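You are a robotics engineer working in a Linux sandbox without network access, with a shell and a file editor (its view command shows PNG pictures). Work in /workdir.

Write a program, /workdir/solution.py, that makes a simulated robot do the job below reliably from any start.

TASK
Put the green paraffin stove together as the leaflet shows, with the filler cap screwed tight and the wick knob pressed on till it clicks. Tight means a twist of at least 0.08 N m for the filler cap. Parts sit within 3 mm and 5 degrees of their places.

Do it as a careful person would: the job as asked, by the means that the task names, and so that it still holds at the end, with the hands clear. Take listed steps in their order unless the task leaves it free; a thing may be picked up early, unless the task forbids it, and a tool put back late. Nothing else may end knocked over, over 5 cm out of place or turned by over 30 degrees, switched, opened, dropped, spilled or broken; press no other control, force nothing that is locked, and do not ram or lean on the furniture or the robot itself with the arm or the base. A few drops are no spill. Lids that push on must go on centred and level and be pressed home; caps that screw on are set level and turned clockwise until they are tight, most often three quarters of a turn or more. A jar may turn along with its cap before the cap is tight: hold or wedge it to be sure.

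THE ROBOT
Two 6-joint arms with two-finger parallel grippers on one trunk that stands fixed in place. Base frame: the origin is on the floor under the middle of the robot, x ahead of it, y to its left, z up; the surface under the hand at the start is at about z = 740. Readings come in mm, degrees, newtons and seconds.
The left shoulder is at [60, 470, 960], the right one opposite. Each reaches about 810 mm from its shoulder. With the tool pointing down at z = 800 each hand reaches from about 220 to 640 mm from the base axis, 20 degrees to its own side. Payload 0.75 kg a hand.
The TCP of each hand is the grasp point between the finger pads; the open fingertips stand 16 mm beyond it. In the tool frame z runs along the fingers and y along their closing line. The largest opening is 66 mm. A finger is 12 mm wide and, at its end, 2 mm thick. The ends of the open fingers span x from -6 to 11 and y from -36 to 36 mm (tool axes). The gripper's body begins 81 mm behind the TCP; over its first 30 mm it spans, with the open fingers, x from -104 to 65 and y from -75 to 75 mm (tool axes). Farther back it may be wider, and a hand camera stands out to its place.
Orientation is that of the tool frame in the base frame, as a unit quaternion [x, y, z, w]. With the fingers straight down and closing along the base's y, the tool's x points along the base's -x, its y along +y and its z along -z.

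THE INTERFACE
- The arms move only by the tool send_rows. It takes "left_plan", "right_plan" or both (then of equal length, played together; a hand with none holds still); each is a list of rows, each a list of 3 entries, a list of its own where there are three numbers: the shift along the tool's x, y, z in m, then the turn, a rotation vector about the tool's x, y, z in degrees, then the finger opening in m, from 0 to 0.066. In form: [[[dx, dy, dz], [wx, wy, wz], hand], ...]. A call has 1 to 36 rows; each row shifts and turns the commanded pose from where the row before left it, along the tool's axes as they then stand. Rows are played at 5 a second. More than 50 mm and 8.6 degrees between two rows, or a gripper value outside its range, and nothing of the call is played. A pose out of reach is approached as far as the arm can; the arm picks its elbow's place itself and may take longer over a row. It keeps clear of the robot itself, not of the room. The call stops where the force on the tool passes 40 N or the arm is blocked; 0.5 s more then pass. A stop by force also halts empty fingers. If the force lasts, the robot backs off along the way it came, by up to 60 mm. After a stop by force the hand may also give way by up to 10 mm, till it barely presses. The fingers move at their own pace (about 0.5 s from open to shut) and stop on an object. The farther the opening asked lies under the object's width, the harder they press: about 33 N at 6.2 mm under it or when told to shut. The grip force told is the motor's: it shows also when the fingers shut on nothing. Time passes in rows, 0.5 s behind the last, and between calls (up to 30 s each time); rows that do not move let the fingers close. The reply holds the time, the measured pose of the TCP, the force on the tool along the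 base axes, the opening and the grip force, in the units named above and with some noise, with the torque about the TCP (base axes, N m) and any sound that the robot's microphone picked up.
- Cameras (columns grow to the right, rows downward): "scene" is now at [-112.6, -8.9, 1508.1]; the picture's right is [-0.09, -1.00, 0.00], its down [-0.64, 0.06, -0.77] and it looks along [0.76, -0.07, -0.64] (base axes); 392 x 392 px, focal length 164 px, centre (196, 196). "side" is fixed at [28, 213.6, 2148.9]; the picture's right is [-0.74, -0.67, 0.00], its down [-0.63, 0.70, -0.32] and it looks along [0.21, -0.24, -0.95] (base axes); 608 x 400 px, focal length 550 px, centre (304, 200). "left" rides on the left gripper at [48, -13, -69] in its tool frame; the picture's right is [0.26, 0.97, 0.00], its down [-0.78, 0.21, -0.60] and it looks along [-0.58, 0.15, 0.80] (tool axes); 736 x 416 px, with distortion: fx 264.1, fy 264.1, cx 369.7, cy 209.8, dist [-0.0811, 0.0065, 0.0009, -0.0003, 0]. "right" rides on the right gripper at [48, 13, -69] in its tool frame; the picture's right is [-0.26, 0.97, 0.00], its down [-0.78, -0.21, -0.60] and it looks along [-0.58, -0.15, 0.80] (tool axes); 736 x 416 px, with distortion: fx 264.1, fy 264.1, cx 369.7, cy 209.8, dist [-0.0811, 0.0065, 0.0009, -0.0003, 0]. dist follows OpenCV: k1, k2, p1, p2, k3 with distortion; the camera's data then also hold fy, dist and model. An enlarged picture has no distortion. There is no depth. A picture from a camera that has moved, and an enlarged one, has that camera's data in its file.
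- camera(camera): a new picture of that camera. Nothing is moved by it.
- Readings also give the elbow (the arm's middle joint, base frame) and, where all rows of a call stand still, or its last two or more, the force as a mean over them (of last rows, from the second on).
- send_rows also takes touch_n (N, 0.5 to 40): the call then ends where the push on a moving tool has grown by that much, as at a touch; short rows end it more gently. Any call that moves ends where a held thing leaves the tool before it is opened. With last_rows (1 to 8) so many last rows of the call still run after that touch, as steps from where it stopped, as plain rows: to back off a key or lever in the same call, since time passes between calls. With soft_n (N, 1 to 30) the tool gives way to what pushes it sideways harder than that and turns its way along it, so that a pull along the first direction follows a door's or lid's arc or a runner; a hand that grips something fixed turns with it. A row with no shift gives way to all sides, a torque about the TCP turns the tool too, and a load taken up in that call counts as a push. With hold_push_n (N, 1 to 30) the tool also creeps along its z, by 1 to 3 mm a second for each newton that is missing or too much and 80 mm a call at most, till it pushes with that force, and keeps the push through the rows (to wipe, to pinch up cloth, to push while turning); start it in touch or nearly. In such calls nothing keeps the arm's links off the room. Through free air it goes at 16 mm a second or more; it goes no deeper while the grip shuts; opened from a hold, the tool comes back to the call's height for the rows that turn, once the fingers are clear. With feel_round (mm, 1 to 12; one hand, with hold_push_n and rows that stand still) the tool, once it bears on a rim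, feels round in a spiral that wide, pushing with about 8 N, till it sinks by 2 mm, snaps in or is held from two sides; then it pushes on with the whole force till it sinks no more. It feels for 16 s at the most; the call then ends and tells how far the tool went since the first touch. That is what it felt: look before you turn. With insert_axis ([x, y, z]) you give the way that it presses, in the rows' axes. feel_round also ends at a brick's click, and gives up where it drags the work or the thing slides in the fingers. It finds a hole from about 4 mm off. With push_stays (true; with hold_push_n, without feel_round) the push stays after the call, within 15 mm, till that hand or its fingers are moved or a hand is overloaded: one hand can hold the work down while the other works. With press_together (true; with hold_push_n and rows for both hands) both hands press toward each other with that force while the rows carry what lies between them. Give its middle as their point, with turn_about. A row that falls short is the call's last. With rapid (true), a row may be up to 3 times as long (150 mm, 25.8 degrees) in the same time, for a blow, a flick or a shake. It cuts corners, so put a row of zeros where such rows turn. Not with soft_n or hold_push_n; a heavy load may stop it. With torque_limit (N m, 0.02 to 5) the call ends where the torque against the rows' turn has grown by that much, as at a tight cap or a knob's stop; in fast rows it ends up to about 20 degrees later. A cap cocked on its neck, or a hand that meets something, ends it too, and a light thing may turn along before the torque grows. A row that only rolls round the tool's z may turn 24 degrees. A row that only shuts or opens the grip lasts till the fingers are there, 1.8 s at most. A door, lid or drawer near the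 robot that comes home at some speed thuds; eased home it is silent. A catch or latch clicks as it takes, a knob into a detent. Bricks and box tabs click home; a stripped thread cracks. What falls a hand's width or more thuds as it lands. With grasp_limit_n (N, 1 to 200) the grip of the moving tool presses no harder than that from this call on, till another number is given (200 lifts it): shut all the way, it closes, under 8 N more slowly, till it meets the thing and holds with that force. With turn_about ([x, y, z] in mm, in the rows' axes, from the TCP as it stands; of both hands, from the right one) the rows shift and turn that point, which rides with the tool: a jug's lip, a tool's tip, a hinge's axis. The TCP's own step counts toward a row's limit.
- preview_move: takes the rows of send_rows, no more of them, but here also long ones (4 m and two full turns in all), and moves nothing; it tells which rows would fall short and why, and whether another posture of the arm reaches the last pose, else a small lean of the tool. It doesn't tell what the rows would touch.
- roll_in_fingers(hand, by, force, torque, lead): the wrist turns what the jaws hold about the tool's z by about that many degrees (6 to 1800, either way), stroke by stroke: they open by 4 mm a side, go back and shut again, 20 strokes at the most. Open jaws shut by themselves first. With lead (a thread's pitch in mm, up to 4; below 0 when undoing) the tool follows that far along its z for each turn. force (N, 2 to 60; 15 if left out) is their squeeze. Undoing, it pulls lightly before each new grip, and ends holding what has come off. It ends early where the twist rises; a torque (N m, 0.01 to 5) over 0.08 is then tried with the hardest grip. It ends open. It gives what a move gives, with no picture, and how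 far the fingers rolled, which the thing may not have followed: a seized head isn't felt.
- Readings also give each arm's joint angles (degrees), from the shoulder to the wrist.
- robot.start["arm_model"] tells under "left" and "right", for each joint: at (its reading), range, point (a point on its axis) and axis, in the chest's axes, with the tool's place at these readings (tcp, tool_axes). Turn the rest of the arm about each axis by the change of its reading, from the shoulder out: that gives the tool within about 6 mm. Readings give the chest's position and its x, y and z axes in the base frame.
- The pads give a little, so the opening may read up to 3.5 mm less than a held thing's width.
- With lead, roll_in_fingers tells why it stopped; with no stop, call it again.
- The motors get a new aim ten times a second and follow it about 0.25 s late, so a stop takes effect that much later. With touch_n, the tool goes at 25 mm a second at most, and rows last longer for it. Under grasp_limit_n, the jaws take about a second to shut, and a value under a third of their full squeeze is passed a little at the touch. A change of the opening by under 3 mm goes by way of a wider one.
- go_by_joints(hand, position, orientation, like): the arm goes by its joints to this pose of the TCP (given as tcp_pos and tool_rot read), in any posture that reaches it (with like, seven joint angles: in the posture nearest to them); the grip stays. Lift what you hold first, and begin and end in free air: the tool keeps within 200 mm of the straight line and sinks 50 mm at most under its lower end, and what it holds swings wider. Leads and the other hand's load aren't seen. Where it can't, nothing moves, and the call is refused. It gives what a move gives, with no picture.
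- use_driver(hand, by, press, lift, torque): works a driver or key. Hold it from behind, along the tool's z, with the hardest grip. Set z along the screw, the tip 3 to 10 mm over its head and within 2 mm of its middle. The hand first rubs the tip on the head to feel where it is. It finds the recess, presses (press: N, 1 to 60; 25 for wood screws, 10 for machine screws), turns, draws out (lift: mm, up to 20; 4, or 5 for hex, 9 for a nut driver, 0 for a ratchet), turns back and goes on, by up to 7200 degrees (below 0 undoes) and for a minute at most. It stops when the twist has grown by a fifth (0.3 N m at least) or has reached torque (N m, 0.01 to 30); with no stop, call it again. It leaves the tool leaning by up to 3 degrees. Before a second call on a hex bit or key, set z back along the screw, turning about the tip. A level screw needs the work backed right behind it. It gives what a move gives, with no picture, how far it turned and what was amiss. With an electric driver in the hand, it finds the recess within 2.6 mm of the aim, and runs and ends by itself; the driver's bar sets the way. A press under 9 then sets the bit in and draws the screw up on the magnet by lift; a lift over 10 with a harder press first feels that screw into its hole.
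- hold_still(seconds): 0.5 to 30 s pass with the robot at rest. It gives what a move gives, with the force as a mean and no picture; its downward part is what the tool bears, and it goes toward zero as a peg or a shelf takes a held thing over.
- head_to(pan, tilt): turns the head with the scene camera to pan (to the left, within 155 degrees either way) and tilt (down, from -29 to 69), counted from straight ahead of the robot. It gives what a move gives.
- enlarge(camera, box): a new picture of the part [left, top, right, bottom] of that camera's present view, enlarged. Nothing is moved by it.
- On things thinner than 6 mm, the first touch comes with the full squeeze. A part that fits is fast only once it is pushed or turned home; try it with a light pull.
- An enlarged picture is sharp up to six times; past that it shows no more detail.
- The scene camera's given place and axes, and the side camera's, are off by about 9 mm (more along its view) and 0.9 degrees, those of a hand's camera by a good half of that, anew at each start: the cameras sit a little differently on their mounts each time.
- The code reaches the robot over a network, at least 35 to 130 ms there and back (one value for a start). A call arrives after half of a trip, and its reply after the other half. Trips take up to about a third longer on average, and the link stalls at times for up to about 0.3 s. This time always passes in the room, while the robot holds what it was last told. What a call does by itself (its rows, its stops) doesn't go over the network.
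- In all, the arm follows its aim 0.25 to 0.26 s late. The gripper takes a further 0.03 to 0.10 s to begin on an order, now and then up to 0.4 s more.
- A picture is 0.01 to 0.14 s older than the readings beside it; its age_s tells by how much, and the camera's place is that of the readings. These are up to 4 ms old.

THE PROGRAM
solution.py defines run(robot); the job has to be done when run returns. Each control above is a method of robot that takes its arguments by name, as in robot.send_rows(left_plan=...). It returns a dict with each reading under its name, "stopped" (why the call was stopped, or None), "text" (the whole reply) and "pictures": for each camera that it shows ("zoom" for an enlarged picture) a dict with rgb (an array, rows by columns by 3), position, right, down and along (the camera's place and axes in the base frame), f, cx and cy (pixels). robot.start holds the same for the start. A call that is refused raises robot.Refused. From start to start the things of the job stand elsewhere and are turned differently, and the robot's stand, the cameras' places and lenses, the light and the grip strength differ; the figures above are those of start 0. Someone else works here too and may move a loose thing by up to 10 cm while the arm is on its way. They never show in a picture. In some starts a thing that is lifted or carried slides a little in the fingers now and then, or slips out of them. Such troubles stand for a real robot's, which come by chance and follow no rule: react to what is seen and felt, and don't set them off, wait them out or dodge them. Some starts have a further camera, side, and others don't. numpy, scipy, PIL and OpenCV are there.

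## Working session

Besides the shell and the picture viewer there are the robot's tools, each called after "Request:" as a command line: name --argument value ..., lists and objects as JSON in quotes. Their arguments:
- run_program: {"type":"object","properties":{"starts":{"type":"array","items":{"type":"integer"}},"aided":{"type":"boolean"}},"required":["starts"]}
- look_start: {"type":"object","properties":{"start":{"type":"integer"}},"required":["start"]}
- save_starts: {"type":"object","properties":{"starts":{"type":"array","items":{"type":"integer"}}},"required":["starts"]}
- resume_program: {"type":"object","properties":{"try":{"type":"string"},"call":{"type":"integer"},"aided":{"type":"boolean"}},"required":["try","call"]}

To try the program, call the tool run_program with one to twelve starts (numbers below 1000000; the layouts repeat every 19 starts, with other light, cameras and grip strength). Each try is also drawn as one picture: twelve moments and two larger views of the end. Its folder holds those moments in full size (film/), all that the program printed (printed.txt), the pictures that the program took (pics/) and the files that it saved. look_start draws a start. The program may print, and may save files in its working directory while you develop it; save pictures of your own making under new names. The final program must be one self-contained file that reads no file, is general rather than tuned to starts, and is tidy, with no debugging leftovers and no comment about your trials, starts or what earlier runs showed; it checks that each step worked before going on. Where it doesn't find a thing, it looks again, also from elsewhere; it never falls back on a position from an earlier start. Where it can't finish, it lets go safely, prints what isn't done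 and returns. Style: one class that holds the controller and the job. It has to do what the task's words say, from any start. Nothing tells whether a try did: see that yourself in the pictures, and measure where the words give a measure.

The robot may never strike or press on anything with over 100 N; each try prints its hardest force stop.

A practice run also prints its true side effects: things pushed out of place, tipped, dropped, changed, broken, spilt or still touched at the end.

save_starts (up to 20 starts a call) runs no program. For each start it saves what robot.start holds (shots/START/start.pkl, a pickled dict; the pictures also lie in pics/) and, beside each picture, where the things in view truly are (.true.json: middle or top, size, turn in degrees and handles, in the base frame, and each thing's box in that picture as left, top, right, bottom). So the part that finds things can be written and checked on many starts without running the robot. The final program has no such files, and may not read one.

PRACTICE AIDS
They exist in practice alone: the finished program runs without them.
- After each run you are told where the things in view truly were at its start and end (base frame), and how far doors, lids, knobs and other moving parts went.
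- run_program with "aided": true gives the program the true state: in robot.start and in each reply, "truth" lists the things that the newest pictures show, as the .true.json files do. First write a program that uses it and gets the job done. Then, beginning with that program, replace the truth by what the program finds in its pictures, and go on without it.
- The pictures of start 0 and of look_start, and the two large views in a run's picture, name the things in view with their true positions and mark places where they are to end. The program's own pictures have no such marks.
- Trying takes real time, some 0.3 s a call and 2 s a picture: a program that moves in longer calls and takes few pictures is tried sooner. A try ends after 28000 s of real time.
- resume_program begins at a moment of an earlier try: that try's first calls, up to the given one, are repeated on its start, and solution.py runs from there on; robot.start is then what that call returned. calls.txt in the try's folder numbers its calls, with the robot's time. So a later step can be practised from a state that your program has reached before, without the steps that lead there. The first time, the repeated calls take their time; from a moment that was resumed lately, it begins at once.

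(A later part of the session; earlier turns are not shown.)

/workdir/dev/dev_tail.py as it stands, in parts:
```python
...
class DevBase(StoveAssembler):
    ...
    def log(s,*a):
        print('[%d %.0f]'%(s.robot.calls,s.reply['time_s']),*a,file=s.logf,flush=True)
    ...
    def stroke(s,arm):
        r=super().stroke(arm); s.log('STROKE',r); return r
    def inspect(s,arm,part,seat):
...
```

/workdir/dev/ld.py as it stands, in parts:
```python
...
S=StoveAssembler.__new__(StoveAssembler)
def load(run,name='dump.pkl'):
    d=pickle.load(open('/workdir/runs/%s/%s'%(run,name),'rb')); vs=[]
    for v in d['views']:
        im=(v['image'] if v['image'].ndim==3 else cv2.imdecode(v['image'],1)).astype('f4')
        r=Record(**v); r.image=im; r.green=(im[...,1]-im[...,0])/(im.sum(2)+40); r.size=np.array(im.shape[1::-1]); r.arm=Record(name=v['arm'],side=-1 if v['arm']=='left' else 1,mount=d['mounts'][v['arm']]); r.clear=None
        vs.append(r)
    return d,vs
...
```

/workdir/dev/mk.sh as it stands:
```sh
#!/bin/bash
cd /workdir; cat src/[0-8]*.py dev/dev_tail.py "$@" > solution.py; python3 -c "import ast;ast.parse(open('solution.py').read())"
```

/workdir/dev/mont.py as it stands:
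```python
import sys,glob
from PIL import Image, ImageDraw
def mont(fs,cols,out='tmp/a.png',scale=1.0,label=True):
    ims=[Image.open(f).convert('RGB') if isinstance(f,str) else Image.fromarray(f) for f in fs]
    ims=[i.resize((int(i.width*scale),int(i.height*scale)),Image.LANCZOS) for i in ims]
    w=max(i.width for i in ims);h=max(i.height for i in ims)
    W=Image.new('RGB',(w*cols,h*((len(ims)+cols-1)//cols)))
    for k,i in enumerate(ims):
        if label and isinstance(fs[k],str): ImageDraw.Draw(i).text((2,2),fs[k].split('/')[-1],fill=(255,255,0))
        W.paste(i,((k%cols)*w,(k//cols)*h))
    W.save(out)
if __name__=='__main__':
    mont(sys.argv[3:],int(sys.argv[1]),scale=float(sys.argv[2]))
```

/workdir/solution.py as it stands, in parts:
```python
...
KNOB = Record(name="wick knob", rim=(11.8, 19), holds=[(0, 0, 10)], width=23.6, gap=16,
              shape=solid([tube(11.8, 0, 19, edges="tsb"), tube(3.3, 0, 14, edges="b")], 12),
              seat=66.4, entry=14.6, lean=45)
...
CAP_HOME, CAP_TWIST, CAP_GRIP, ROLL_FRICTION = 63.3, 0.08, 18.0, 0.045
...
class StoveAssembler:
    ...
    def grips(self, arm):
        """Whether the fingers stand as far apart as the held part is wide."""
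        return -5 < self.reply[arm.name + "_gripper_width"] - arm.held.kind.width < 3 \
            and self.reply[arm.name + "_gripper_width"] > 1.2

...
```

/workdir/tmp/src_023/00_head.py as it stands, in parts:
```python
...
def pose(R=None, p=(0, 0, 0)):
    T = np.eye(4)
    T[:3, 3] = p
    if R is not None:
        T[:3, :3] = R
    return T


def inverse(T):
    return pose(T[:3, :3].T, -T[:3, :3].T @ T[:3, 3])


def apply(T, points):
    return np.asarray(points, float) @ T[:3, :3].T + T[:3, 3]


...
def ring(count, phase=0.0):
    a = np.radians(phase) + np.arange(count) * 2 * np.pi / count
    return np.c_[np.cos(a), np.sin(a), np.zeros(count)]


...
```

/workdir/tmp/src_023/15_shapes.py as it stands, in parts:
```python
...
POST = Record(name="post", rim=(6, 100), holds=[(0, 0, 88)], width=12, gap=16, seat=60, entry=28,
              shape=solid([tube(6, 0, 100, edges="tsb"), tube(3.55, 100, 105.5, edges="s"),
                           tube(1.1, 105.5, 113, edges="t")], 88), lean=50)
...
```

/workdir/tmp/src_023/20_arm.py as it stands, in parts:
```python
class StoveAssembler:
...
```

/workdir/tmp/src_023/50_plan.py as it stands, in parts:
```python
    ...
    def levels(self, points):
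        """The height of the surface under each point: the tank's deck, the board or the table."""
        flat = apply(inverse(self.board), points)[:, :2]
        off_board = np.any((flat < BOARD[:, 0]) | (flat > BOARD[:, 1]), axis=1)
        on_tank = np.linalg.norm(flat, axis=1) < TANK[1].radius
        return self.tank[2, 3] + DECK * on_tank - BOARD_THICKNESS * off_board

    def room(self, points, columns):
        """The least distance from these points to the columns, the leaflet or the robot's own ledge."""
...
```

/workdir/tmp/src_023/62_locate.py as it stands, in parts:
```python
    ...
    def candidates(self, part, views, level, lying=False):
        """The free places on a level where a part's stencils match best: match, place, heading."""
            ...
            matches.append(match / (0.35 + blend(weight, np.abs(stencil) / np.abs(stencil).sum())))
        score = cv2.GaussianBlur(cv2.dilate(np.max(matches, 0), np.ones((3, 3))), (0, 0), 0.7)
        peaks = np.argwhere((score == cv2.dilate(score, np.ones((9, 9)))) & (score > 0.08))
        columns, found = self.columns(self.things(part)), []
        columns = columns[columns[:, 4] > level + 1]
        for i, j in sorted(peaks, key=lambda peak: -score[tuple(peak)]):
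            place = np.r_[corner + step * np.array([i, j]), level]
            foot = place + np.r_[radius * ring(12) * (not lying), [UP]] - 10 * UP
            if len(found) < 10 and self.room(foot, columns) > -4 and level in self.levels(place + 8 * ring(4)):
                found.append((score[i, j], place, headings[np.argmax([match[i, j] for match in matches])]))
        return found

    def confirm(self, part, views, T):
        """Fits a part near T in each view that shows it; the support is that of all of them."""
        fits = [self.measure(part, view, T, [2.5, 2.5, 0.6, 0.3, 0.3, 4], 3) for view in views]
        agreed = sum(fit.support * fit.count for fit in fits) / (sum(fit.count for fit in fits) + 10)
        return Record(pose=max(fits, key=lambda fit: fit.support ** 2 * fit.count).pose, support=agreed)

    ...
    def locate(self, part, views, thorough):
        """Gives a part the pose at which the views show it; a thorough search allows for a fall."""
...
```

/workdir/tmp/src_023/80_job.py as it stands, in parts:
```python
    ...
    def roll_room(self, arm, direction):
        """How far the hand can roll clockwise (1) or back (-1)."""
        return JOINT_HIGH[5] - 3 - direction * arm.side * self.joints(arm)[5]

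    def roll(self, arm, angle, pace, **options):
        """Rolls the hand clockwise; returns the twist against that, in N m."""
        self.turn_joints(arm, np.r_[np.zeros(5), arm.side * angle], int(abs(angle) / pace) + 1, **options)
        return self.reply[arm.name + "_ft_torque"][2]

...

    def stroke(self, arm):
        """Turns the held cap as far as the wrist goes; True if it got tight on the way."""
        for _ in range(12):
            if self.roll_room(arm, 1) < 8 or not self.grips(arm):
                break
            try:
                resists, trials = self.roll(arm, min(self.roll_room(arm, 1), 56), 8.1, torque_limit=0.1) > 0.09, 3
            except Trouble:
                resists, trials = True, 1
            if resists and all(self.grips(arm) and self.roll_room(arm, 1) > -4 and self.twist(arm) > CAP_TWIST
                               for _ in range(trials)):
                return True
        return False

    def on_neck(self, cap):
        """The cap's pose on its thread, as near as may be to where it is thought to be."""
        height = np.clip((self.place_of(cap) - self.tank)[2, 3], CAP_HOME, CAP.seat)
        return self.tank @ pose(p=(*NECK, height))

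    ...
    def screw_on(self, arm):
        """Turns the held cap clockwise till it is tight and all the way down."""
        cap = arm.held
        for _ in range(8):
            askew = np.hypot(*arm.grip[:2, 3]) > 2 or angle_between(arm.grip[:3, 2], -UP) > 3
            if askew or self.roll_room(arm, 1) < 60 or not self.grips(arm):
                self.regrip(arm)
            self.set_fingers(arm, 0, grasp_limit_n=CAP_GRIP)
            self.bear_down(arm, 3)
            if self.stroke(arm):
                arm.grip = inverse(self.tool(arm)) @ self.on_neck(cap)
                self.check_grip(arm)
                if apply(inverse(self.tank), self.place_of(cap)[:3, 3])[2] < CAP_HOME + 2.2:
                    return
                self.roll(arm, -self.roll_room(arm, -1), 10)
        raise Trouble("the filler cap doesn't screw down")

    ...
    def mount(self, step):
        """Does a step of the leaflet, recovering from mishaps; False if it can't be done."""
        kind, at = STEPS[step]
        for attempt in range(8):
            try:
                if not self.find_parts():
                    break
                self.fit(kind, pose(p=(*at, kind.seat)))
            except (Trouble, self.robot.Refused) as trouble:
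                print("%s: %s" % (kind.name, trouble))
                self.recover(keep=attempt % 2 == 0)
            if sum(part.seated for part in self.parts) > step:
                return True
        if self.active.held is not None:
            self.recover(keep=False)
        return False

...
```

View /workdir/runs/023_start34/o0697_POST.jpg

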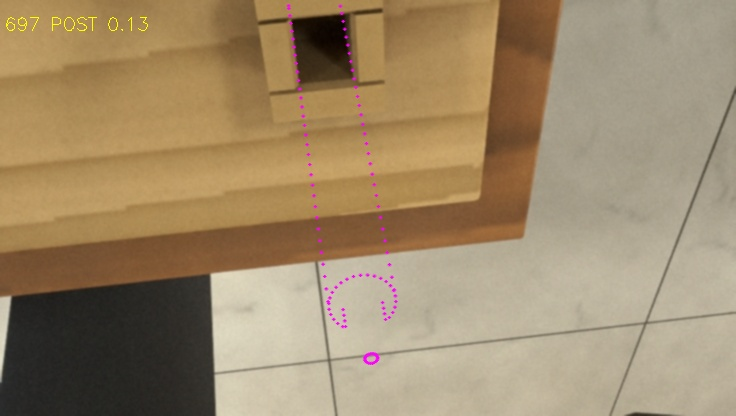

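```bash
cd /workdir && python3 - <<'E'
p='src/62_locate.py'; s=open(p).read()
old="""            if len(found) < 10 and self.room(foot, columns) > -4 and level in self.levels(place + 8 * ring(4)):
"""
new="""            free = self.room(foot, columns) > -min(4, radius / 3)
            if len(found) < 10 and free and level in self.levels(place + 8 * ring(4)):
"""
assert old in s
open(p,'w').write(s.replace(old,new))
E
cat dev/chk_find.py; cat dev/ld.py
```

```text
exec(open('dev/ld.py').read())
import time
def cand(self,*a):
    r=StoveAssembler.candidates(self,*a); self.c=r; return r
S.__class__=type('X',(StoveAssembler,),dict(candidates=cand))
for run in sys.argv[1:]:
    d,vs=load(run); t0=time.time()
    sv=[v for v in vs if v.tag][:9]
    S.tank=S.board=d['tank']; S.arms=[]; S.holders=[]; S.parts=[Record(kind=k,pose=None,goal=None,in_holder=k is POST) for k in (SUPPORT,SHIELD,WIDE,SPREADER,NARROW,CAP,KNOB,POST,POST,POST)]
    tk=next(t for t in d['truth'] if t['name']=='stove tank'); off=S.tank[:3,3]-[*tk['centre'][:2],752]; o=[]
    for part in S.parts:
        k=part.kind; S.locate(part,sv,False)
        tr=[np.array(t['centre'][:2])+off[:2] for t in d['truth'] if TRUE.get(t['name']) is k] or [np.zeros(2)]
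        r=[(m,S.confirm(part,sv,pose(turn(2,S.turn_of_holes(sv,p) if k is SUPPORT else 0),p)).support,min(np.linalg.norm(p[:2]-x) for x in tr)) for m,p,_ in S.c[:3]]
        good=[x for x in r if x[2]<8]; bad=[x for x in r if x[2]>=8]
        o.append('%s %s|%s%s'%(k.name[:4],'%.2f+%.2f'%max(good,key=lambda x:x[0]+x[1])[:2] if good else '-','%.2f'%max(x[0]+x[1] for x in bad) if bad else '-','' if part.pose is not None else ' MISSED'))
    print(run[4:],'%.0fs'%(time.time()-t0),'; '.join(o),flush=True)
import pickle,sys,glob,numpy as np,cv2
sys.path.insert(0,'/workdir/dev')
from mont import mont
src=''.join(open(f).read() for f in sorted(glob.glob('/workdir/src/[0-8]*.py')))
exec(src)
np.set_printoptions(precision=2,suppress=True,linewidth=170)
S=StoveAssembler.__new__(StoveAssembler)
def load(run,name='dump.pkl'):
    d=pickle.load(open('/workdir/runs/%s/%s'%(run,name),'rb')); vs=[]
    for v in d['views']:
        im=(v['image'] if v['image'].ndim==3 else cv2.imdecode(v['image'],1)).astype('f4')
        r=Record(**v); r.image=im; r.green=(im[...,1]-im[...,0])/(im.sum(2)+40); r.size=np.array(im.shape[1::-1]); r.arm=Record(name=v['arm'],side=-1 if v['arm']=='left' else 1,mount=d['mounts'][v['arm']]); r.clear=None
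        vs.append(r)
    return d,vs
def overlay(view,items,gain=1,rad=1):
    im=np.clip(view.image*gain,0,255).astype('u1').copy()
    for shape,T,col in items:
        p,_=S.outline(shape,T,view)
        for u in S.pixels(view,p,T): cv2.circle(im,tuple(int(v*16) for v in u),int(16*rad),col,-1,cv2.LINE_AA,4)
    return im
KINDS=dict(CAP=CAP,KNOB=KNOB,NARROW=NARROW,WIDE=WIDE,SPREADER=SPREADER,SHIELD=SHIELD,POST=POST,SUPPORT=SUPPORT)
SHAPES=dict({k:v.shape for k,v in KINDS.items()},TANK=TANK_SHAPE)
TRUE={'filler cap':CAP,'wick knob':KNOB,'narrow burner sleeve':NARROW,'wide burner sleeve':WIDE,'flame spreader':SPREADER,'heat shield':SHIELD,'stove post':POST,'pot support':SUPPORT}
```

```bash
cd /workdir && cat > dev/chk_posts.py <<'E'
exec(open('dev/ld.py').read())
def cand(self,*a):
    r=StoveAssembler.candidates(self,*a); self.c=r; return r
S.__class__=type('X',(StoveAssembler,),dict(candidates=cand))
for run in sys.argv[1:]:
    d,vs=load(run)
    sv=[v for v in vs if v.tag][:9]
    if len(sv)<9: continue
    S.tank=S.board=d['tank']; S.arms=[]; S.holders=[]; S.parts=[Record(kind=k,pose=None,goal=None,in_holder=k is POST) for k in (POST,POST,POST)]
    o=[]
    for part in S.parts:
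        S.locate(part,sv,False)
        if not o: o.append(' '.join('%.2f+%.2f@%s'%(m,S.confirm(part,sv,pose(p=p)).support,apply(inverse(S.tank),p)[:2].round().astype(int)) for m,p,_ in S.c[:5])+'\n     ')
        o.append(str(None if part.pose is None else apply(inverse(S.tank),part.pose[:3,3]).round(1)))
    print(run[4:],*o,flush=True)
E
python3 dev/chk_posts.py $(cd runs; ls -d 023_* 022_*)
```

```text
start42 0.55+0.61@[ -86 -317] 0.54+0.69@[  24 -314] 0.47+0.56@[ -31 -316] 0.38+0.15@[  77 -353] 0.30+0.14@[ -50 -353]
      [  23.7 -314.    -0. ] [ -86.1 -316.8   -0. ] [ -31.1 -315.7   -0. ]
start43 0.57+0.57@[  24 -315] 0.47+0.50@[ -31 -316] 0.46+0.54@[ -86 -317] 0.34+0.14@[-136   32] 0.33+0.16@[ 140 -347]
      [  24.4 -314.5   -0.1] [ -85.3 -317.4   -0. ] [ -30.5 -316.2   -0. ]
start44 0.50+0.77@[ -83 -317] 0.50+0.77@[  27 -314] 0.40+0.68@[ -28 -316] 0.33+0.18@[100  43] 0.32+0.13@[-126  338]
      [ -82.9 -318.    -0. ] [  26.8 -314.4   -0.1] [ -27.8 -316.1   -0.1]
start45 0.61+0.76@[ -88 -316] 0.54+0.71@[  22 -315] 0.47+0.61@[ -34 -316] 0.32+0.14@[-116  330] 0.31+0.07@[-127  287]
      [ -88.3 -316.7   -0.1] [  21.9 -315.    -0. ] [ -33.5 -315.9   -0. ]
start48 0.51+0.71@[  33 -313] 0.50+0.66@[ -77 -320] 0.40+0.63@[ -22 -316] 0.31+0.14@[-133  330] 0.31+0.11@[  9 302]
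      [  33.2 -312.9   -0. ] [ -76.2 -319.4   -0. ] [ -21.7 -315.9   -0. ]
start51 0.59+0.68@[ -87 -319] 0.50+0.63@[  24 -315] 0.47+0.66@[ -32 -317] 0.37+0.14@[ 118 -300] 0.35+0.16@[ 49 331]
      [ -86.6 -318.2   -0. ] [  23.7 -315.6   -0. ] [ -31.7 -316.4   -0. ]
start52 0.50+0.69@[ -82 -317] 0.44+0.67@[ -27 -315] 0.42+0.71@[  28 -313] 0.35+0.08@[ 84 302] 0.32+0.30@[ -27 -303]
      [ -81.4 -317.5   -0. ] [  28.3 -312.8    0. ] [ -26.5 -315.1   -0. ]
start56 0.53+0.76@[ -96 -313] 0.50+0.71@[  14 -314] 0.40+0.68@[ -41 -314] 0.33+0.12@[ -17 -347] 0.32+0.13@[-113  341]
      [ -95.9 -313.4   -0. ] [  14.4 -314.1   -0. ] [ -40.7 -313.7   -0. ]
start20 0.59+0.69@[  10 -315] 0.58+0.72@[-100 -313] 0.43+0.66@[ -45 -314] 0.33+0.17@[  40 -334] 0.32+0.13@[-107  343]
      [ -99.8 -313.2   -0. ] [  10.6 -315.2   -0.1] [ -44.8 -314.5   -0. ]
start22 0.57+0.64@[  18 -315] 0.55+0.67@[ -92 -315] 0.44+0.58@[ -38 -315] 0.32+0.18@[  84 -339] 0.31+0.11@[ -72 -161]
      [ -91.9 -316.1   -0. ] [  17.1 -314.9   -0.1] [ -37.6 -315.4    0. ]
start27 0.55+0.68@[ -91 -317] 0.51+0.66@[  19 -316] 0.43+0.66@[ -36 -317] 0.37+0.18@[-137 -102] 0.32+0.12@[-117  331]
      [ -91.  -316.9   -0. ] [  19.4 -316.4   -0.1] [ -35.8 -316.7   -0. ]
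start30 0.49+0.62@[ -97 -314] 0.43+0.76@[  13 -315] 0.40+0.73@[ -42 -314] 0.32+0.22@[ -75 -152] 0.31+0.16@[ 90 305]
      [  14.2 -315.    -0. ] [ -40.8 -314.7   -0. ] [ -95.9 -314.4    0. ]
start34 0.56+0.56@[ -85 -317] 0.49+0.66@[  25 -313] 0.42+0.61@[ -30 -315] 0.31+0.13@[-124  330] 0.30+0.14@[ -48 -352]
      [  26.  -313.1   -0. ] [ -84.  -316.7   -0. ] [ -29.3 -315.2   -0. ]
start36 0.55+0.69@[ -85 -317] 0.47+0.68@[  24 -314] 0.44+0.67@[ -30 -316] 0.32+0.12@[  73 -356] 0.30+0.09@[-138  107]
      [ -85.3 -317.3   -0. ] [  24.4 -314.4   -0. ] [ -30.4 -316.1   -0. ]
start61 0.50+0.55@[ -90 -316] 0.49+0.62@[  20 -315] 0.42+0.64@[ -35 -316] 0.34+0.27@[ 48 264] 0.32+0.14@[-79 320]
      [  20.6 -314.8    0. ] [ -34.6 -315.4   -0. ] [ -89.5 -316.3   -0. ]
start62 0.50+0.73@[ -91 -317] 0.47+0.73@[  20 -316] 0.42+0.62@[ -35 -316] 0.35+0.24@[ -36 -304] 0.32+0.09@[-117  331]
      [ -90.3 -316.8   -0. ] [  19.6 -315.7   -0. ] [ -35.3 -316.3   -0. ]
```

```bash
cd /workdir && rm -rf tmp/src_024 && cp -r src tmp/src_024 && cat src/*.py > solution.py && python3 -c "import ast;ast.parse(open('solution.py').read())" && awk 'length>120' solution.py | wc -l && grep -n -i "open(\|pickle\|dbg\|truth" solution.py
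```

```text
0
```

Request:
run_program --starts '[100,101,102,103,104,105,106,107,108,109,110,111]'

```text
start 100: the program ran to its end; ended at 1074 s after 798 calls; force stops 0; side effects: none; picture: runs/024_start100/film.png
truly, at the start (base frame, mm): narrow burner sleeve middle [359.0, 275.0, 791.0], turned -94.0 degrees; wide burner sleeve middle [295.0, 418.0, 789.0], turned 6.0 degrees; flame spreader middle [301.0, -126.0, 764.0], turned 153.0 degrees; heat shield middle [571.0, -147.0, 791.0], turned 169.0 degrees; stove post middle [330.0, -195.0, 808.0], turned -90.0 degrees; stove post middle [385.0, -195.0, 808.0], turned -90.0 degrees; stove post middle [440.0, -195.0, 808.0], turned -90.0 degrees; pot support middle [450.0, 440.0, 763.0], turned 171.0 degrees; filler cap middle [577.0, 73.0, 759.0], turned -4.0 degrees; wick knob middle [286.0, 129.0, 761.0], turned 19.0 degrees; stove tank middle [425.0, 120.0, 796.0], turned -90.0 degrees; stove work board middle [445.0, 120.0, 756.0], turned -90.0 degrees
truly, at the end (base frame, mm): narrow burner sleeve middle [423.0, 120.0, 865.0], turned -100.0 degrees; wide burner sleeve middle [423.0, 120.0, 863.0], turned -24.0 degrees; flame spreader middle [423.0, 120.0, 908.0], turned -177.0 degrees; heat shield middle [424.0, 120.0, 857.0], turned -146.0 degrees; stove post middle [388.0, 183.0, 868.0], turned -65.0 degrees; stove post middle [387.0, 58.0, 868.0], turned -79.0 degrees; stove post middle [495.0, 120.0, 868.0], turned -19.0 degrees; pot support middle [424.0, 120.0, 924.0], turned 149.0 degrees; filler cap middle [341.0, 121.0, 823.0], turned -64.0 degrees; wick knob middle [464.0, 48.0, 828.0], turned -29.0 degrees
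The stove is assembled.

start 101: the program ran to its end; ended at 877 s after 662 calls; force stops 0; side effects: none; picture: runs/024_start101/film.png
truly, at the start (base frame, mm): narrow burner sleeve middle [285.0, 190.0, 791.0], turned 35.0 degrees; wide burner sleeve middle [297.0, 333.0, 789.0], turned -170.0 degrees; flame spreader middle [534.0, -281.0, 764.0], turned -120.0 degrees; heat shield middle [525.0, -185.0, 791.0], turned -90.0 degrees; stove post middle [330.0, -295.0, 808.0], turned -90.0 degrees; stove post middle [385.0, -295.0, 808.0], turned -90.0 degrees; stove post middle [440.0, -295.0, 808.0], turned -90.0 degrees; pot support middle [529.0, 326.0, 763.0], turned 172.0 degrees; filler cap middle [277.0, 13.0, 759.0], turned 131.0 degrees; wick knob middle [582.0, 10.0, 761.0], turned 70.0 degrees; stove tank middle [425.0, 20.0, 796.0], turned -90.0 degrees; stove work board middle [445.0, 20.0, 756.0], turned -90.0 degrees; stove leaflet middle [757.0, 3.0, 873.0], turned -91.0 degrees
truly, at the end (base frame, mm): narrow burner sleeve middle [425.0, 21.0, 865.0], turned 27.0 degrees; wide burner sleeve middle [424.0, 21.0, 863.0], turned -45.0 degrees; flame spreader middle [425.0, 22.0, 908.0], turned 149.0 degrees; heat shield middle [425.0, 20.0, 857.0], turned -64.0 degrees; stove post middle [388.0, -41.0, 868.0], turned -74.0 degrees; stove post middle [390.0, 84.0, 868.0], turned 90.0 degrees; stove post middle [497.0, 20.0, 868.0], turned 76.0 degrees; pot support middle [424.0, 20.0, 923.0], turned 150.0 degrees; filler cap middle [343.0, 22.0, 823.0], turned -128.0 degrees; wick knob middle [465.0, -51.0, 828.0], turned 27.0 degrees
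The stove is assembled.

start 102: the program ran to its end; ended at 1234 s after 888 calls; force stops 0; side effects: none; picture: runs/024_start102/film.png
truly, at the start (base frame, mm): narrow burner sleeve middle [677.0, 289.0, 791.0], turned 17.0 degrees; wide burner sleeve middle [405.0, 430.0, 789.0], turned 18.0 degrees; flame spreader middle [552.0, -67.0, 764.0], turned -98.0 degrees; heat shield middle [666.0, -33.0, 791.0], turned 108.0 degrees; stove post middle [430.0, -145.0, 808.0], turned -90.0 degrees; stove post middle [485.0, -145.0, 808.0], turned -90.0 degrees; stove post middle [540.0, -145.0, 808.0], turned -90.0 degrees; pot support middle [562.0, 469.0, 763.0], turned 165.0 degrees; filler cap middle [388.0, -26.0, 759.0], turned -122.0 degrees; wick knob middle [647.0, -135.0, 761.0], turned 178.0 degrees; stove tank middle [525.0, 170.0, 796.0], turned -90.0 degrees; stove work board middle [545.0, 170.0, 756.0], turned -90.0 degrees
truly, at the end (base frame, mm): narrow burner sleeve middle [523.0, 171.0, 865.0], turned -2.0 degrees; wide burner sleeve middle [523.0, 170.0, 863.0], turned -16.0 degrees; flame spreader middle [523.0, 171.0, 908.0], turned -75.0 degrees; heat shield middle [523.0, 170.0, 857.0], turned 56.0 degrees; stove post middle [595.0, 169.0, 868.0], turned -47.0 degrees; stove post middle [488.0, 233.0, 868.0], turned -67.0 degrees; stove post middle [487.0, 108.0, 868.0], turned -59.0 degrees; pot support middle [525.0, 170.0, 923.0], turned 149.0 degrees; filler cap middle [441.0, 171.0, 823.0], turned 174.0 degrees; wick knob middle [564.0, 98.0, 828.0], turned -154.0 degrees
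truly, parts that move: yellow box inner wall turns from 90 (shut) to 0 (open) degrees: 0 at the start, 0 to 0 on the way, 0 at the end; yellow box wall top turns from 90 (shut) to 0 (open) degrees: -0 at the start, -0 to -0 on the way, -0 at the end; yellow box front wall turns from 90 (shut) to 0 (open) degrees: -0 at the start, -0 to -0 on the way, -0 at the end
wick knob: the wick knob is no longer where it was seen
The stove is assembled.

start 103: the program ran to its end; ended at 1075 s after 805 calls; force stops 0; side effects: none; picture: runs/024_start103/film.png
truly, at the start (base frame, mm): narrow burner sleeve middle [358.0, 290.0, 791.0], turned -5.0 degrees; wide burner sleeve middle [292.0, 369.0, 789.0], turned 167.0 degrees; flame spreader middle [338.0, -128.0, 764.0], turned 63.0 degrees; heat shield middle [528.0, -151.0, 791.0], turned -65.0 degrees; stove post middle [330.0, -195.0, 808.0], turned -90.0 degrees; stove post middle [385.0, -195.0, 808.0], turned -90.0 degrees; stove post middle [440.0, -195.0, 808.0], turned -90.0 degrees; pot support middle [518.0, 348.0, 763.0], turned 16.0 degrees; filler cap middle [295.0, -62.0, 759.0], turned -57.0 degrees; wick knob middle [291.0, 49.0, 761.0], turned 179.0 degrees; stove tank middle [425.0, 120.0, 796.0], turned -90.0 degrees; stove work board middle [445.0, 120.0, 756.0], turned -90.0 degrees
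truly, at the end (base frame, mm): narrow burner sleeve middle [424.0, 120.0, 865.0], turned -12.0 degrees; wide burner sleeve middle [424.0, 121.0, 863.0], turned 148.0 degrees; flame spreader middle [424.0, 120.0, 908.0], turned 85.0 degrees; heat shield middle [424.0, 121.0, 857.0], turned 45.0 degrees; stove post middle [496.0, 119.0, 868.0], turned -21.0 degrees; stove post middle [389.0, 184.0, 868.0], turned -44.0 degrees; stove post middle [387.0, 59.0, 868.0], turned -66.0 degrees; pot support middle [423.0, 121.0, 923.0], turned 29.0 degrees; filler cap middle [342.0, 122.0, 823.0], turned -54.0 degrees; wick knob middle [464.0, 48.0, 828.0], turned 118.0 degrees
filler cap: the filler cap is no longer where it was seen
The stove is assembled.

start 104: the program ran to its end; ended at 851 s after 699 calls; force stops 0; side effects: none; picture: runs/024_start104/film.png
truly, at the start (base frame, mm): narrow burner sleeve middle [624.0, 293.0, 791.0], turned -159.0 degrees; wide burner sleeve middle [380.0, 487.0, 789.0], turned 125.0 degrees; flame spreader middle [329.0, -66.0, 764.0], turned -84.0 degrees; heat shield middle [594.0, 40.0, 791.0], turned 178.0 degrees; stove post middle [380.0, -45.0, 808.0], turned -90.0 degrees; stove post middle [435.0, -45.0, 808.0], turned -90.0 degrees; stove post middle [490.0, -45.0, 808.0], turned -90.0 degrees; pot support middle [562.0, 568.0, 763.0], turned 26.0 degrees; filler cap middle [624.0, 219.0, 759.0], turned 110.0 degrees; wick knob middle [330.0, 105.0, 761.0], turned 39.0 degrees; stove tank middle [475.0, 270.0, 796.0], turned -90.0 degrees; stove work board middle [495.0, 270.0, 756.0], turned -90.0 degrees
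truly, at the end (base frame, mm): narrow burner sleeve middle [475.0, 270.0, 865.0], turned -172.0 degrees; wide burner sleeve middle [474.0, 270.0, 863.0], turned 99.0 degrees; flame spreader middle [475.0, 270.0, 908.0], turned -85.0 degrees; heat shield middle [475.0, 270.0, 857.0], turned -179.0 degrees; stove post middle [546.0, 269.0, 868.0], turned -58.0 degrees; stove post middle [439.0, 333.0, 868.0], turned -55.0 degrees; stove post middle [437.0, 209.0, 868.0], turned -73.0 degrees; pot support middle [474.0, 271.0, 923.0], turned 29.0 degrees; filler cap middle [392.0, 272.0, 823.0], turned 32.0 degrees; wick knob middle [515.0, 198.0, 828.0], turned 56.0 degrees; stove tank middle [474.0, 270.0, 796.0], turned -91.0 degrees
truly, parts that move: yellow box inner wall turns from 90 (shut) to 0 (open) degrees: 0 at the start, 0 to 0 on the way, 0 at the end
The stove is assembled.

start 105: the program ran to its end; ended at 1070 s after 804 calls; force stops 0; side effects: none; picture: runs/024_start105/film.png
truly, at the start (base frame, mm): narrow burner sleeve middle [410.0, 200.0, 791.0], turned 145.0 degrees; wide burner sleeve middle [435.0, 324.0, 789.0], turned 170.0 degrees; flame spreader middle [445.0, -229.0, 764.0], turned -158.0 degrees; heat shield middle [658.0, -284.0, 791.0], turned -122.0 degrees; stove post middle [430.0, -295.0, 808.0], turned -90.0 degrees; stove post middle [485.0, -295.0, 808.0], turned -90.0 degrees; stove post middle [540.0, -295.0, 808.0], turned -90.0 degrees; pot support middle [594.0, 339.0, 763.0], turned -16.0 degrees; filler cap middle [634.0, -137.0, 759.0], turned 124.0 degrees; wick knob middle [379.0, 2.0, 761.0], turned -84.0 degrees; stove tank middle [525.0, 20.0, 796.0], turned -90.0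 degrees; stove work board middle [545.0, 20.0, 756.0], turned -90.0 degrees
truly, at the end (base frame, mm): narrow burner sleeve middle [524.0, 21.0, 865.0], turned 115.0 degrees; wide burner sleeve middle [524.0, 21.0, 863.0], turned 7.0 degrees; flame spreader middle [524.0, 22.0, 908.0], turned 0.0 degrees; heat shield middle [524.0, 21.0, 857.0], turned -103.0 degrees; stove post middle [487.0, -42.0, 868.0], turned -67.0 degrees; stove post middle [596.0, 20.0, 869.0], turned 42.0 degrees; stove post middle [488.0, 83.0, 868.0], turned -49.0 degrees; pot support middle [524.0, 21.0, 924.0], turned -91.0 degrees; filler cap middle [442.0, 21.0, 823.0], turned 159.0 degrees; wick knob middle [565.0, -52.0, 828.0], turned -67.0 degrees
post: the post doesn't sit right
The stove is assembled.

start 106: the program ran to its end; ended at 856 s after 655 calls; force stops 0; side effects: none; picture: runs/024_start106/film.png
truly, at the start (base frame, mm): narrow burner sleeve middle [284.0, 130.0, 791.0], turned 26.0 degrees; wide burner sleeve middle [332.0, 262.0, 789.0], turned -13.0 degrees; flame spreader middle [377.0, -211.0, 764.0], turned -39.0 degrees; heat shield middle [571.0, -317.0, 791.0], turned -105.0 degrees; stove post middle [330.0, -345.0, 808.0], turned -90.0 degrees; stove post middle [385.0, -345.0, 808.0], turned -90.0 degrees; stove post middle [440.0, -345.0, 808.0], turned -90.0 degrees; pot support middle [503.0, 295.0, 763.0], turned 67.0 degrees; filler cap middle [303.0, -236.0, 759.0], turned -142.0 degrees; wick knob middle [478.0, -331.0, 761.0], turned -73.0 degrees; stove tank middle [425.0, -30.0, 796.0], turned -90.0 degrees; stove work board middle [445.0, -30.0, 756.0], turned -90.0 degrees
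truly, at the end (base frame, mm): narrow burner sleeve middle [426.0, -30.0, 865.0], turned 9.0 degrees; wide burner sleeve middle [425.0, -31.0, 863.0], turned -174.0 degrees; flame spreader middle [426.0, -30.0, 908.0], turned -21.0 degrees; heat shield middle [426.0, -30.0, 857.0], turned -67.0 degrees; stove post middle [388.0, 32.0, 868.0], turned -61.0 degrees; stove post middle [497.0, -30.0, 868.0], turned -73.0 degrees; stove post middle [390.0, -93.0, 868.0], turned -52.0 degrees; pot support middle [425.0, -30.0, 923.0], turned -89.0 degrees; filler cap middle [343.0, -31.0, 823.0], turned 21.0 degrees; wick knob middle [468.0, -102.0, 828.0], turned 102.0 degrees
The stove is assembled.

start 107: the program ran to its end; ended at 958 s after 720 calls; force stops 0; side effects: none; picture: runs/024_start107/film.png
truly, at the start (base frame, mm): narrow burner sleeve middle [380.0, 190.0, 791.0], turned 83.0 degrees; wide burner sleeve middle [517.0, 179.0, 789.0], turned -97.0 degrees; flame spreader middle [326.0, 55.0, 764.0], turned 91.0 degrees; heat shield middle [547.0, -159.0, 791.0], turned -172.0 degrees; stove post middle [380.0, -295.0, 808.0], turned -90.0 degrees; stove post middle [435.0, -295.0, 808.0], turned -90.0 degrees; stove post middle [490.0, -295.0, 808.0], turned -90.0 degrees; pot support middle [589.0, 328.0, 763.0], turned 91.0 degrees; filler cap middle [448.0, -154.0, 759.0], turned 106.0 degrees; wick knob middle [435.0, -258.0, 761.0], turned -79.0 degrees; stove tank middle [475.0, 20.0, 796.0], turned -90.0 degrees; stove work board middle [495.0, 20.0, 756.0], turned -90.0 degrees
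truly, at the end (base frame, mm): narrow burner sleeve middle [475.0, 20.0, 865.0], turned 81.0 degrees; wide burner sleeve middle [476.0, 19.0, 863.0], turned -110.0 degrees; flame spreader middle [475.0, 20.0, 908.0], turned 102.0 degrees; heat shield middle [476.0, 19.0, 857.0], turned -171.0 degrees; stove post middle [442.0, 84.0, 869.0], turned 80.0 degrees; stove post middle [547.0, 17.0, 868.0], turned 63.0 degrees; stove post middle [437.0, -41.0, 868.0], turned -64.0 degrees; pot support middle [477.0, 20.0, 924.0], turned 147.0 degrees; filler cap middle [394.0, 23.0, 823.0], turned -110.0 degrees; wick knob middle [514.0, -54.0, 828.0], turned 66.0 degrees
truly, parts that move: yellow box inner wall turns from 90 (shut) to 0 (open) degrees: 0 at the start, 0 to 0 on the way, 0 at the end
wick knob: the right arm was stopped: stopped in row 1 (right hand): the held thing left the tool; the commanded pose is now the measured one
heat shield: the heat shield is no longer where it was seen
The stove is assembled.

start 108: the program ran to its end; ended at 1106 s after 875 calls; force stops 0; side effects: none; picture: runs/024_start108/film.png
truly, at the start (base frame, mm): narrow burner sleeve middle [643.0, 220.0, 791.0], turned 52.0 degrees; wide burner sleeve middle [350.0, 337.0, 789.0], turned 69.0 degrees; flame spreader middle [621.0, -143.0, 764.0], turned 176.0 degrees; heat shield middle [557.0, -31.0, 791.0], turned -11.0 degrees; stove post middle [380.0, -145.0, 808.0], turned -90.0 degrees; stove post middle [435.0, -145.0, 808.0], turned -90.0 degrees; stove post middle [490.0, -145.0, 808.0], turned -90.0 degrees; pot support middle [540.0, 518.0, 763.0], turned 147.0 degrees; filler cap middle [371.0, -184.0, 759.0], turned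 -31.0 degrees; wick knob middle [570.0, -186.0, 761.0], turned 1.0 degrees; stove tank middle [475.0, 170.0, 796.0], turned -90.0 degrees; stove work board middle [495.0, 170.0, 756.0], turned -90.0 degrees
truly, at the end (base frame, mm): narrow burner sleeve middle [476.0, 168.0, 865.0], turned 40.0 degrees; wide burner sleeve middle [476.0, 169.0, 863.0], turned 63.0 degrees; flame spreader middle [476.0, 168.0, 908.0], turned -107.0 degrees; heat shield middle [476.0, 169.0, 857.0], turned 23.0 degrees; stove post middle [547.0, 168.0, 868.0], turned -60.0 degrees; stove post middle [441.0, 232.0, 868.0], turned -62.0 degrees; stove post middle [439.0, 107.0, 868.0], turned 29.0 degrees; pot support middle [475.0, 168.0, 923.0], turned 149.0 degrees; filler cap middle [394.0, 170.0, 823.0], turned 160.0 degrees; wick knob middle [516.0, 96.0, 828.0], turned 60.0 degrees
The stove is assembled.

start 109: the program ran to its end; ended at 1131 s after 801 calls; force stops 0; side effects: none; picture: runs/024_start109/film.png
truly, at the start (base frame, mm): narrow burner sleeve middle [572.0, 66.0, 791.0], turned 67.0 degrees; wide burner sleeve middle [355.0, 418.0, 789.0], turned 35.0 degrees; flame spreader middle [531.0, -91.0, 764.0], turned 157.0 degrees; heat shield middle [551.0, -195.0, 791.0], turned 103.0 degrees; stove post middle [330.0, -195.0, 808.0], turned -90.0 degrees; stove post middle [385.0, -195.0, 808.0], turned -90.0 degrees; stove post middle [440.0, -195.0, 808.0], turned -90.0 degrees; pot support middle [510.0, 347.0, 763.0], turned 2.0 degrees; filler cap middle [306.0, -89.0, 759.0], turned -80.0 degrees; wick knob middle [595.0, -48.0, 761.0], turned 51.0 degrees; stove tank middle [425.0, 120.0, 796.0], turned -90.0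 degrees; stove work board middle [445.0, 120.0, 756.0], turned -90.0 degrees
truly, at the end (base frame, mm): narrow burner sleeve middle [425.0, 120.0, 865.0], turned 60.0 degrees; wide burner sleeve middle [424.0, 121.0, 863.0], turned 4.0 degrees; flame spreader middle [425.0, 120.0, 908.0], turned -150.0 degrees; heat shield middle [424.0, 121.0, 857.0], turned 98.0 degrees; stove post middle [496.0, 119.0, 868.0], turned -37.0 degrees; stove post middle [387.0, 59.0, 868.0], turned -78.0 degrees; stove post middle [390.0, 184.0, 868.0], turned -55.0 degrees; pot support middle [424.0, 120.0, 923.0], turned 28.0 degrees; filler cap middle [342.0, 122.0, 823.0], turned -98.0 degrees; wick knob middle [464.0, 48.0, 828.0], turned 67.0 degrees
The stove is assembled.

start 110: the program ran to its end; ended at 1115 s after 808 calls; force stops 0; side effects: none; picture: runs/024_start110/film.png
truly, at the start (base frame, mm): narrow burner sleeve middle [424.0, -56.0, 791.0], turned 167.0 degrees; wide burner sleeve middle [362.0, 353.0, 789.0], turned 140.0 degrees; flame spreader middle [345.0, -57.0, 764.0], turned -5.0 degrees; heat shield middle [631.0, -96.0, 791.0], turned 169.0 degrees; stove post middle [380.0, -195.0, 808.0], turned -90.0 degrees; stove post middle [435.0, -195.0, 808.0], turned -90.0 degrees; stove post middle [490.0, -195.0, 808.0], turned -90.0 degrees; pot support middle [538.0, 433.0, 763.0], turned -2.0 degrees; filler cap middle [585.0, -225.0, 759.0], turned -141.0 degrees; wick knob middle [520.0, -239.0, 761.0], turned -38.0 degrees; stove tank middle [475.0, 120.0, 796.0], turned -90.0 degrees; stove work board middle [495.0, 120.0, 756.0], turned -90.0 degrees
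truly, at the end (base frame, mm): narrow burner sleeve middle [473.0, 121.0, 865.0], turned -177.0 degrees; wide burner sleeve middle [474.0, 120.0, 863.0], turned 130.0 degrees; flame spreader middle [473.0, 121.0, 908.0], turned 12.0 degrees; heat shield middle [474.0, 120.0, 857.0], turned -153.0 degrees; stove post middle [439.0, 184.0, 869.0], turned -58.0 degrees; stove post middle [436.0, 59.0, 868.0], turned -68.0 degrees; stove post middle [546.0, 119.0, 869.0], turned -39.0 degrees; pot support middle [474.0, 121.0, 924.0], turned 29.0 degrees; filler cap middle [391.0, 123.0, 823.0], turned -136.0 degrees; wick knob middle [513.0, 48.0, 828.0], turned -128.0 degrees
The stove is assembled.

start 111: the program ran to its end; ended at 1105 s after 826 calls; force stops 0; side effects: none; picture: runs/024_start111/film.png
truly, at the start (base frame, mm): narrow burner sleeve middle [328.0, 205.0, 791.0], turned -179.0 degrees; wide burner sleeve middle [353.0, 433.0, 789.0], turned -114.0 degrees; flame spreader middle [642.0, -158.0, 764.0], turned 76.0 degrees; heat shield middle [625.0, -51.0, 791.0], turned -92.0 degrees; stove post middle [380.0, -195.0, 808.0], turned -90.0 degrees; stove post middle [435.0, -195.0, 808.0], turned -90.0 degrees; stove post middle [490.0, -195.0, 808.0], turned -90.0 degrees; pot support middle [527.0, 418.0, 763.0], turned -119.0 degrees; filler cap middle [345.0, -121.0, 759.0], turned -42.0 degrees; wick knob middle [543.0, -29.0, 761.0], turned 61.0 degrees; stove tank middle [475.0, 120.0, 796.0], turned -90.0 degrees; stove work board middle [495.0, 120.0, 756.0], turned -90.0 degrees
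truly, at the end (base frame, mm): narrow burner sleeve middle [474.0, 121.0, 865.0], turned -168.0 degrees; wide burner sleeve middle [475.0, 121.0, 863.0], turned -151.0 degrees; flame spreader middle [475.0, 122.0, 908.0], turned 123.0 degrees; heat shield middle [475.0, 120.0, 857.0], turned -159.0 degrees; stove post middle [546.0, 120.0, 868.0], turned -38.0 degrees; stove post middle [437.0, 59.0, 868.0], turned -46.0 degrees; stove post middle [440.0, 183.0, 869.0], turned -55.0 degrees; pot support middle [473.0, 121.0, 924.0], turned -91.0 degrees; filler cap middle [392.0, 122.0, 823.0], turned -83.0 degrees; wick knob middle [515.0, 48.0, 828.0], turned 74.0 degrees
truly, parts that move: yellow box front wall turns from 90 (shut) to 0 (open) degrees: -0 at the start, -0 to -0 on the way, -0 at the end
The stove is assembled.
```

View /workdir/runs/024_start105/film.png

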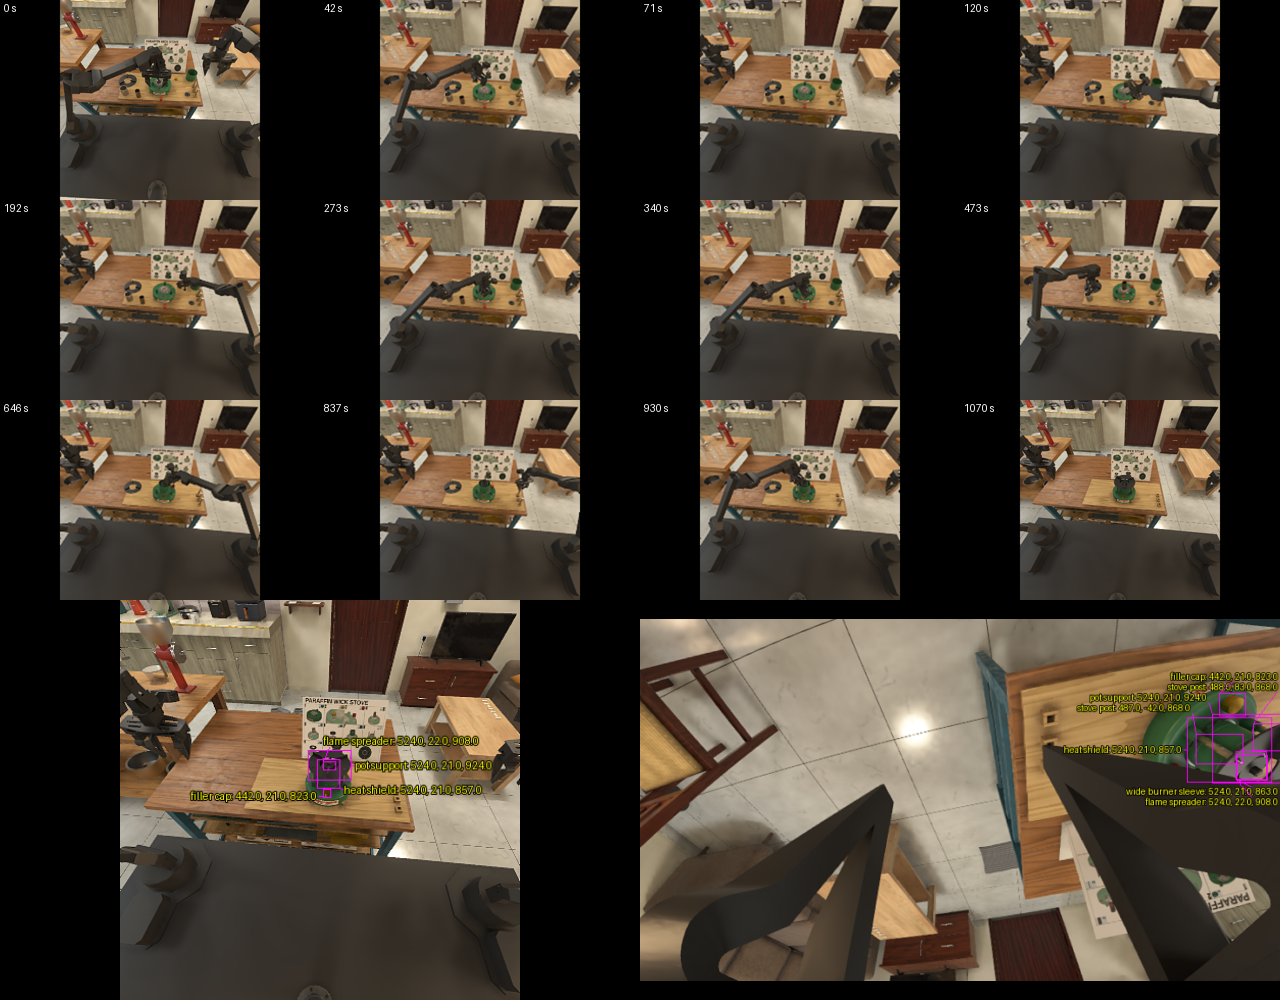

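```bash
cd /workdir; ls runs/024_start105 runs/024_start105/film; ls runs/024_start105/pics | wc -l; cat runs/024_start105/printed.txt; grep -v "send_rows$\|enlarge$" runs/024_start105/calls.txt | head -20; du -sh runs; df -h . | tail -1
```

```text
runs/024_start105:
calls.txt
film
film.png
pics
printed.txt
solution.py

runs/024_start105/film:
00_0s.png
01_42s.png
02_71s.png
03_120s.png
04_192s.png
05_273s.png
06_340s.png
07_473s.png
08_646s.png
09_837s.png
10_930s.png
11_1070s.png
282
post: the post doesn't sit right
The stove is assembled.
1 0.8 s go_by_joints
3 5.4 s go_by_joints
5 8.7 s head_to
189 348.1 s go_by_joints
518 732.5 s go_by_joints
4.4G	runs
/dev/vda        252G  6.0G   76G   8% /
```

Request:
run_program --starts '[112]'

```text
start 112: the program ran to its end; ended at 1045 s after 772 calls; force stops 0; side effects: none; picture: runs/025_start112/film.png
truly, at the start (base frame, mm): narrow burner sleeve middle [283.0, 228.0, 791.0], turned -93.0 degrees; wide burner sleeve middle [288.0, 358.0, 789.0], turned -113.0 degrees; flame spreader middle [603.0, 138.0, 764.0], turned -25.0 degrees; heat shield middle [552.0, -131.0, 791.0], turned -60.0 degrees; stove post middle [330.0, -195.0, 808.0], turned -90.0 degrees; stove post middle [385.0, -195.0, 808.0], turned -90.0 degrees; stove post middle [440.0, -195.0, 808.0], turned -90.0 degrees; pot support middle [507.0, 406.0, 763.0], turned 22.0 degrees; filler cap middle [293.0, -128.0, 759.0], turned 109.0 degrees; wick knob middle [429.0, -91.0, 761.0], turned 156.0 degrees; stove tank middle [425.0, 120.0, 796.0], turned -90.0 degrees; stove work board middle [445.0, 120.0, 756.0], turned -90.0 degrees; stove leaflet middle [756.0, 122.0, 873.0], turned -92.0 degrees
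truly, at the end (base frame, mm): narrow burner sleeve middle [423.0, 121.0, 865.0], turned -88.0 degrees; wide burner sleeve middle [423.0, 120.0, 863.0], turned -132.0 degrees; flame spreader middle [423.0, 120.0, 908.0], turned -32.0 degrees; heat shield middle [424.0, 120.0, 857.0], turned -22.0 degrees; stove post middle [386.0, 59.0, 868.0], turned -79.0 degrees; stove post middle [390.0, 184.0, 868.0], turned -49.0 degrees; stove post middle [495.0, 118.0, 869.0], turned -9.0 degrees; pot support middle [423.0, 122.0, 924.0], turned 28.0 degrees; filler cap middle [342.0, 123.0, 823.0], turned 66.0 degrees; wick knob middle [463.0, 47.0, 828.0], turned 161.0 degrees
The stove is assembled.
```

```bash
cd /workdir && python3 - <<'E'
p='src/80_job.py'; s=open(p).read()
old=s[s.index("    def stroke(self, arm):"):s.index("    def on_neck(")]
new='''    def stroke(self, arm):
        """Turns the held cap as far as the wrist goes; returns its twist if it got tight on the way."""
        for _ in range(12):
            if self.roll_room(arm, 1) < 8 or not self.grips(arm):
                break
            try:
                resists, trials = self.roll(arm, min(self.roll_room(arm, 1), 56), 8.1, torque_limit=0.1) > 0.09, 3
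            except Trouble:
                resists, trials = True, 1
            while resists and self.grips(arm) and self.roll_room(arm, 1) > -4:
                twist, trials = self.twist(arm), trials - 1
                resists = twist > CAP_TWIST
                if resists and trials == 0:
                    return twist
        return None

'''
s=s.replace(old,new)
old='''            if self.stroke(arm):
                arm.grip'''
new='''            twist = self.stroke(arm)
            if twist is not None:
                arm.grip'''
assert old in s; s=s.replace(old,new)
old='''CAP_HOME + 2.2:
                    return
'''
new='''CAP_HOME + 2.2:
                    print("The filler cap is tight at %.2f N m." % twist)
                    return
'''
assert old in s; s=s.replace(old,new)
old='''            if sum(part.seated for part in self.parts) > step:
                return True
'''
new='''            if sum(part.seated for part in self.parts) > step:
                if kind is KNOB:
                    print("The wick knob clicked home." if self.clicked else "The wick knob is down but gave no click.")
                return True
'''
assert old in s; s=s.replace(old,new)
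open(p,'w').write(s)
p='dev/dev_tail.py'; s=open(p).read()
s=s.replace("s.log('STROKE',r)","s.log('STROKE',r is not None,r)")
open(p,'w').write(s)
E
awk 'length>120' src/*.py; dev/mk.sh dev/e7.py; sed -i '0,/^def run(robot):/s//PRESETS={}\ndef run(robot):/' solution.py; tail -14 solution.py
```

```text
PRESETS={}
def run(robot):
    key=np.array([v for a in('left','right') for v in robot.start['pictures'][a]['position']])
    n=next((n for n,p in PRESETS.items() if np.abs(key-p['key']).max()<0.5),None)
    s=DevBase(robot); s.log('preset',n)
    try:
        if n is None: s.setup()
        else: s.preset(PRESETS[n])
        s.drawing=1; s.verbose=1
        for step in range(10):
            if not s.mount(step): print('FAILED',step); break
        s.travel(s.active,PARKED)
    except Exception: print(traceback.format_exc()[-700:]); s.log(traceback.format_exc())
    s.dump()
```

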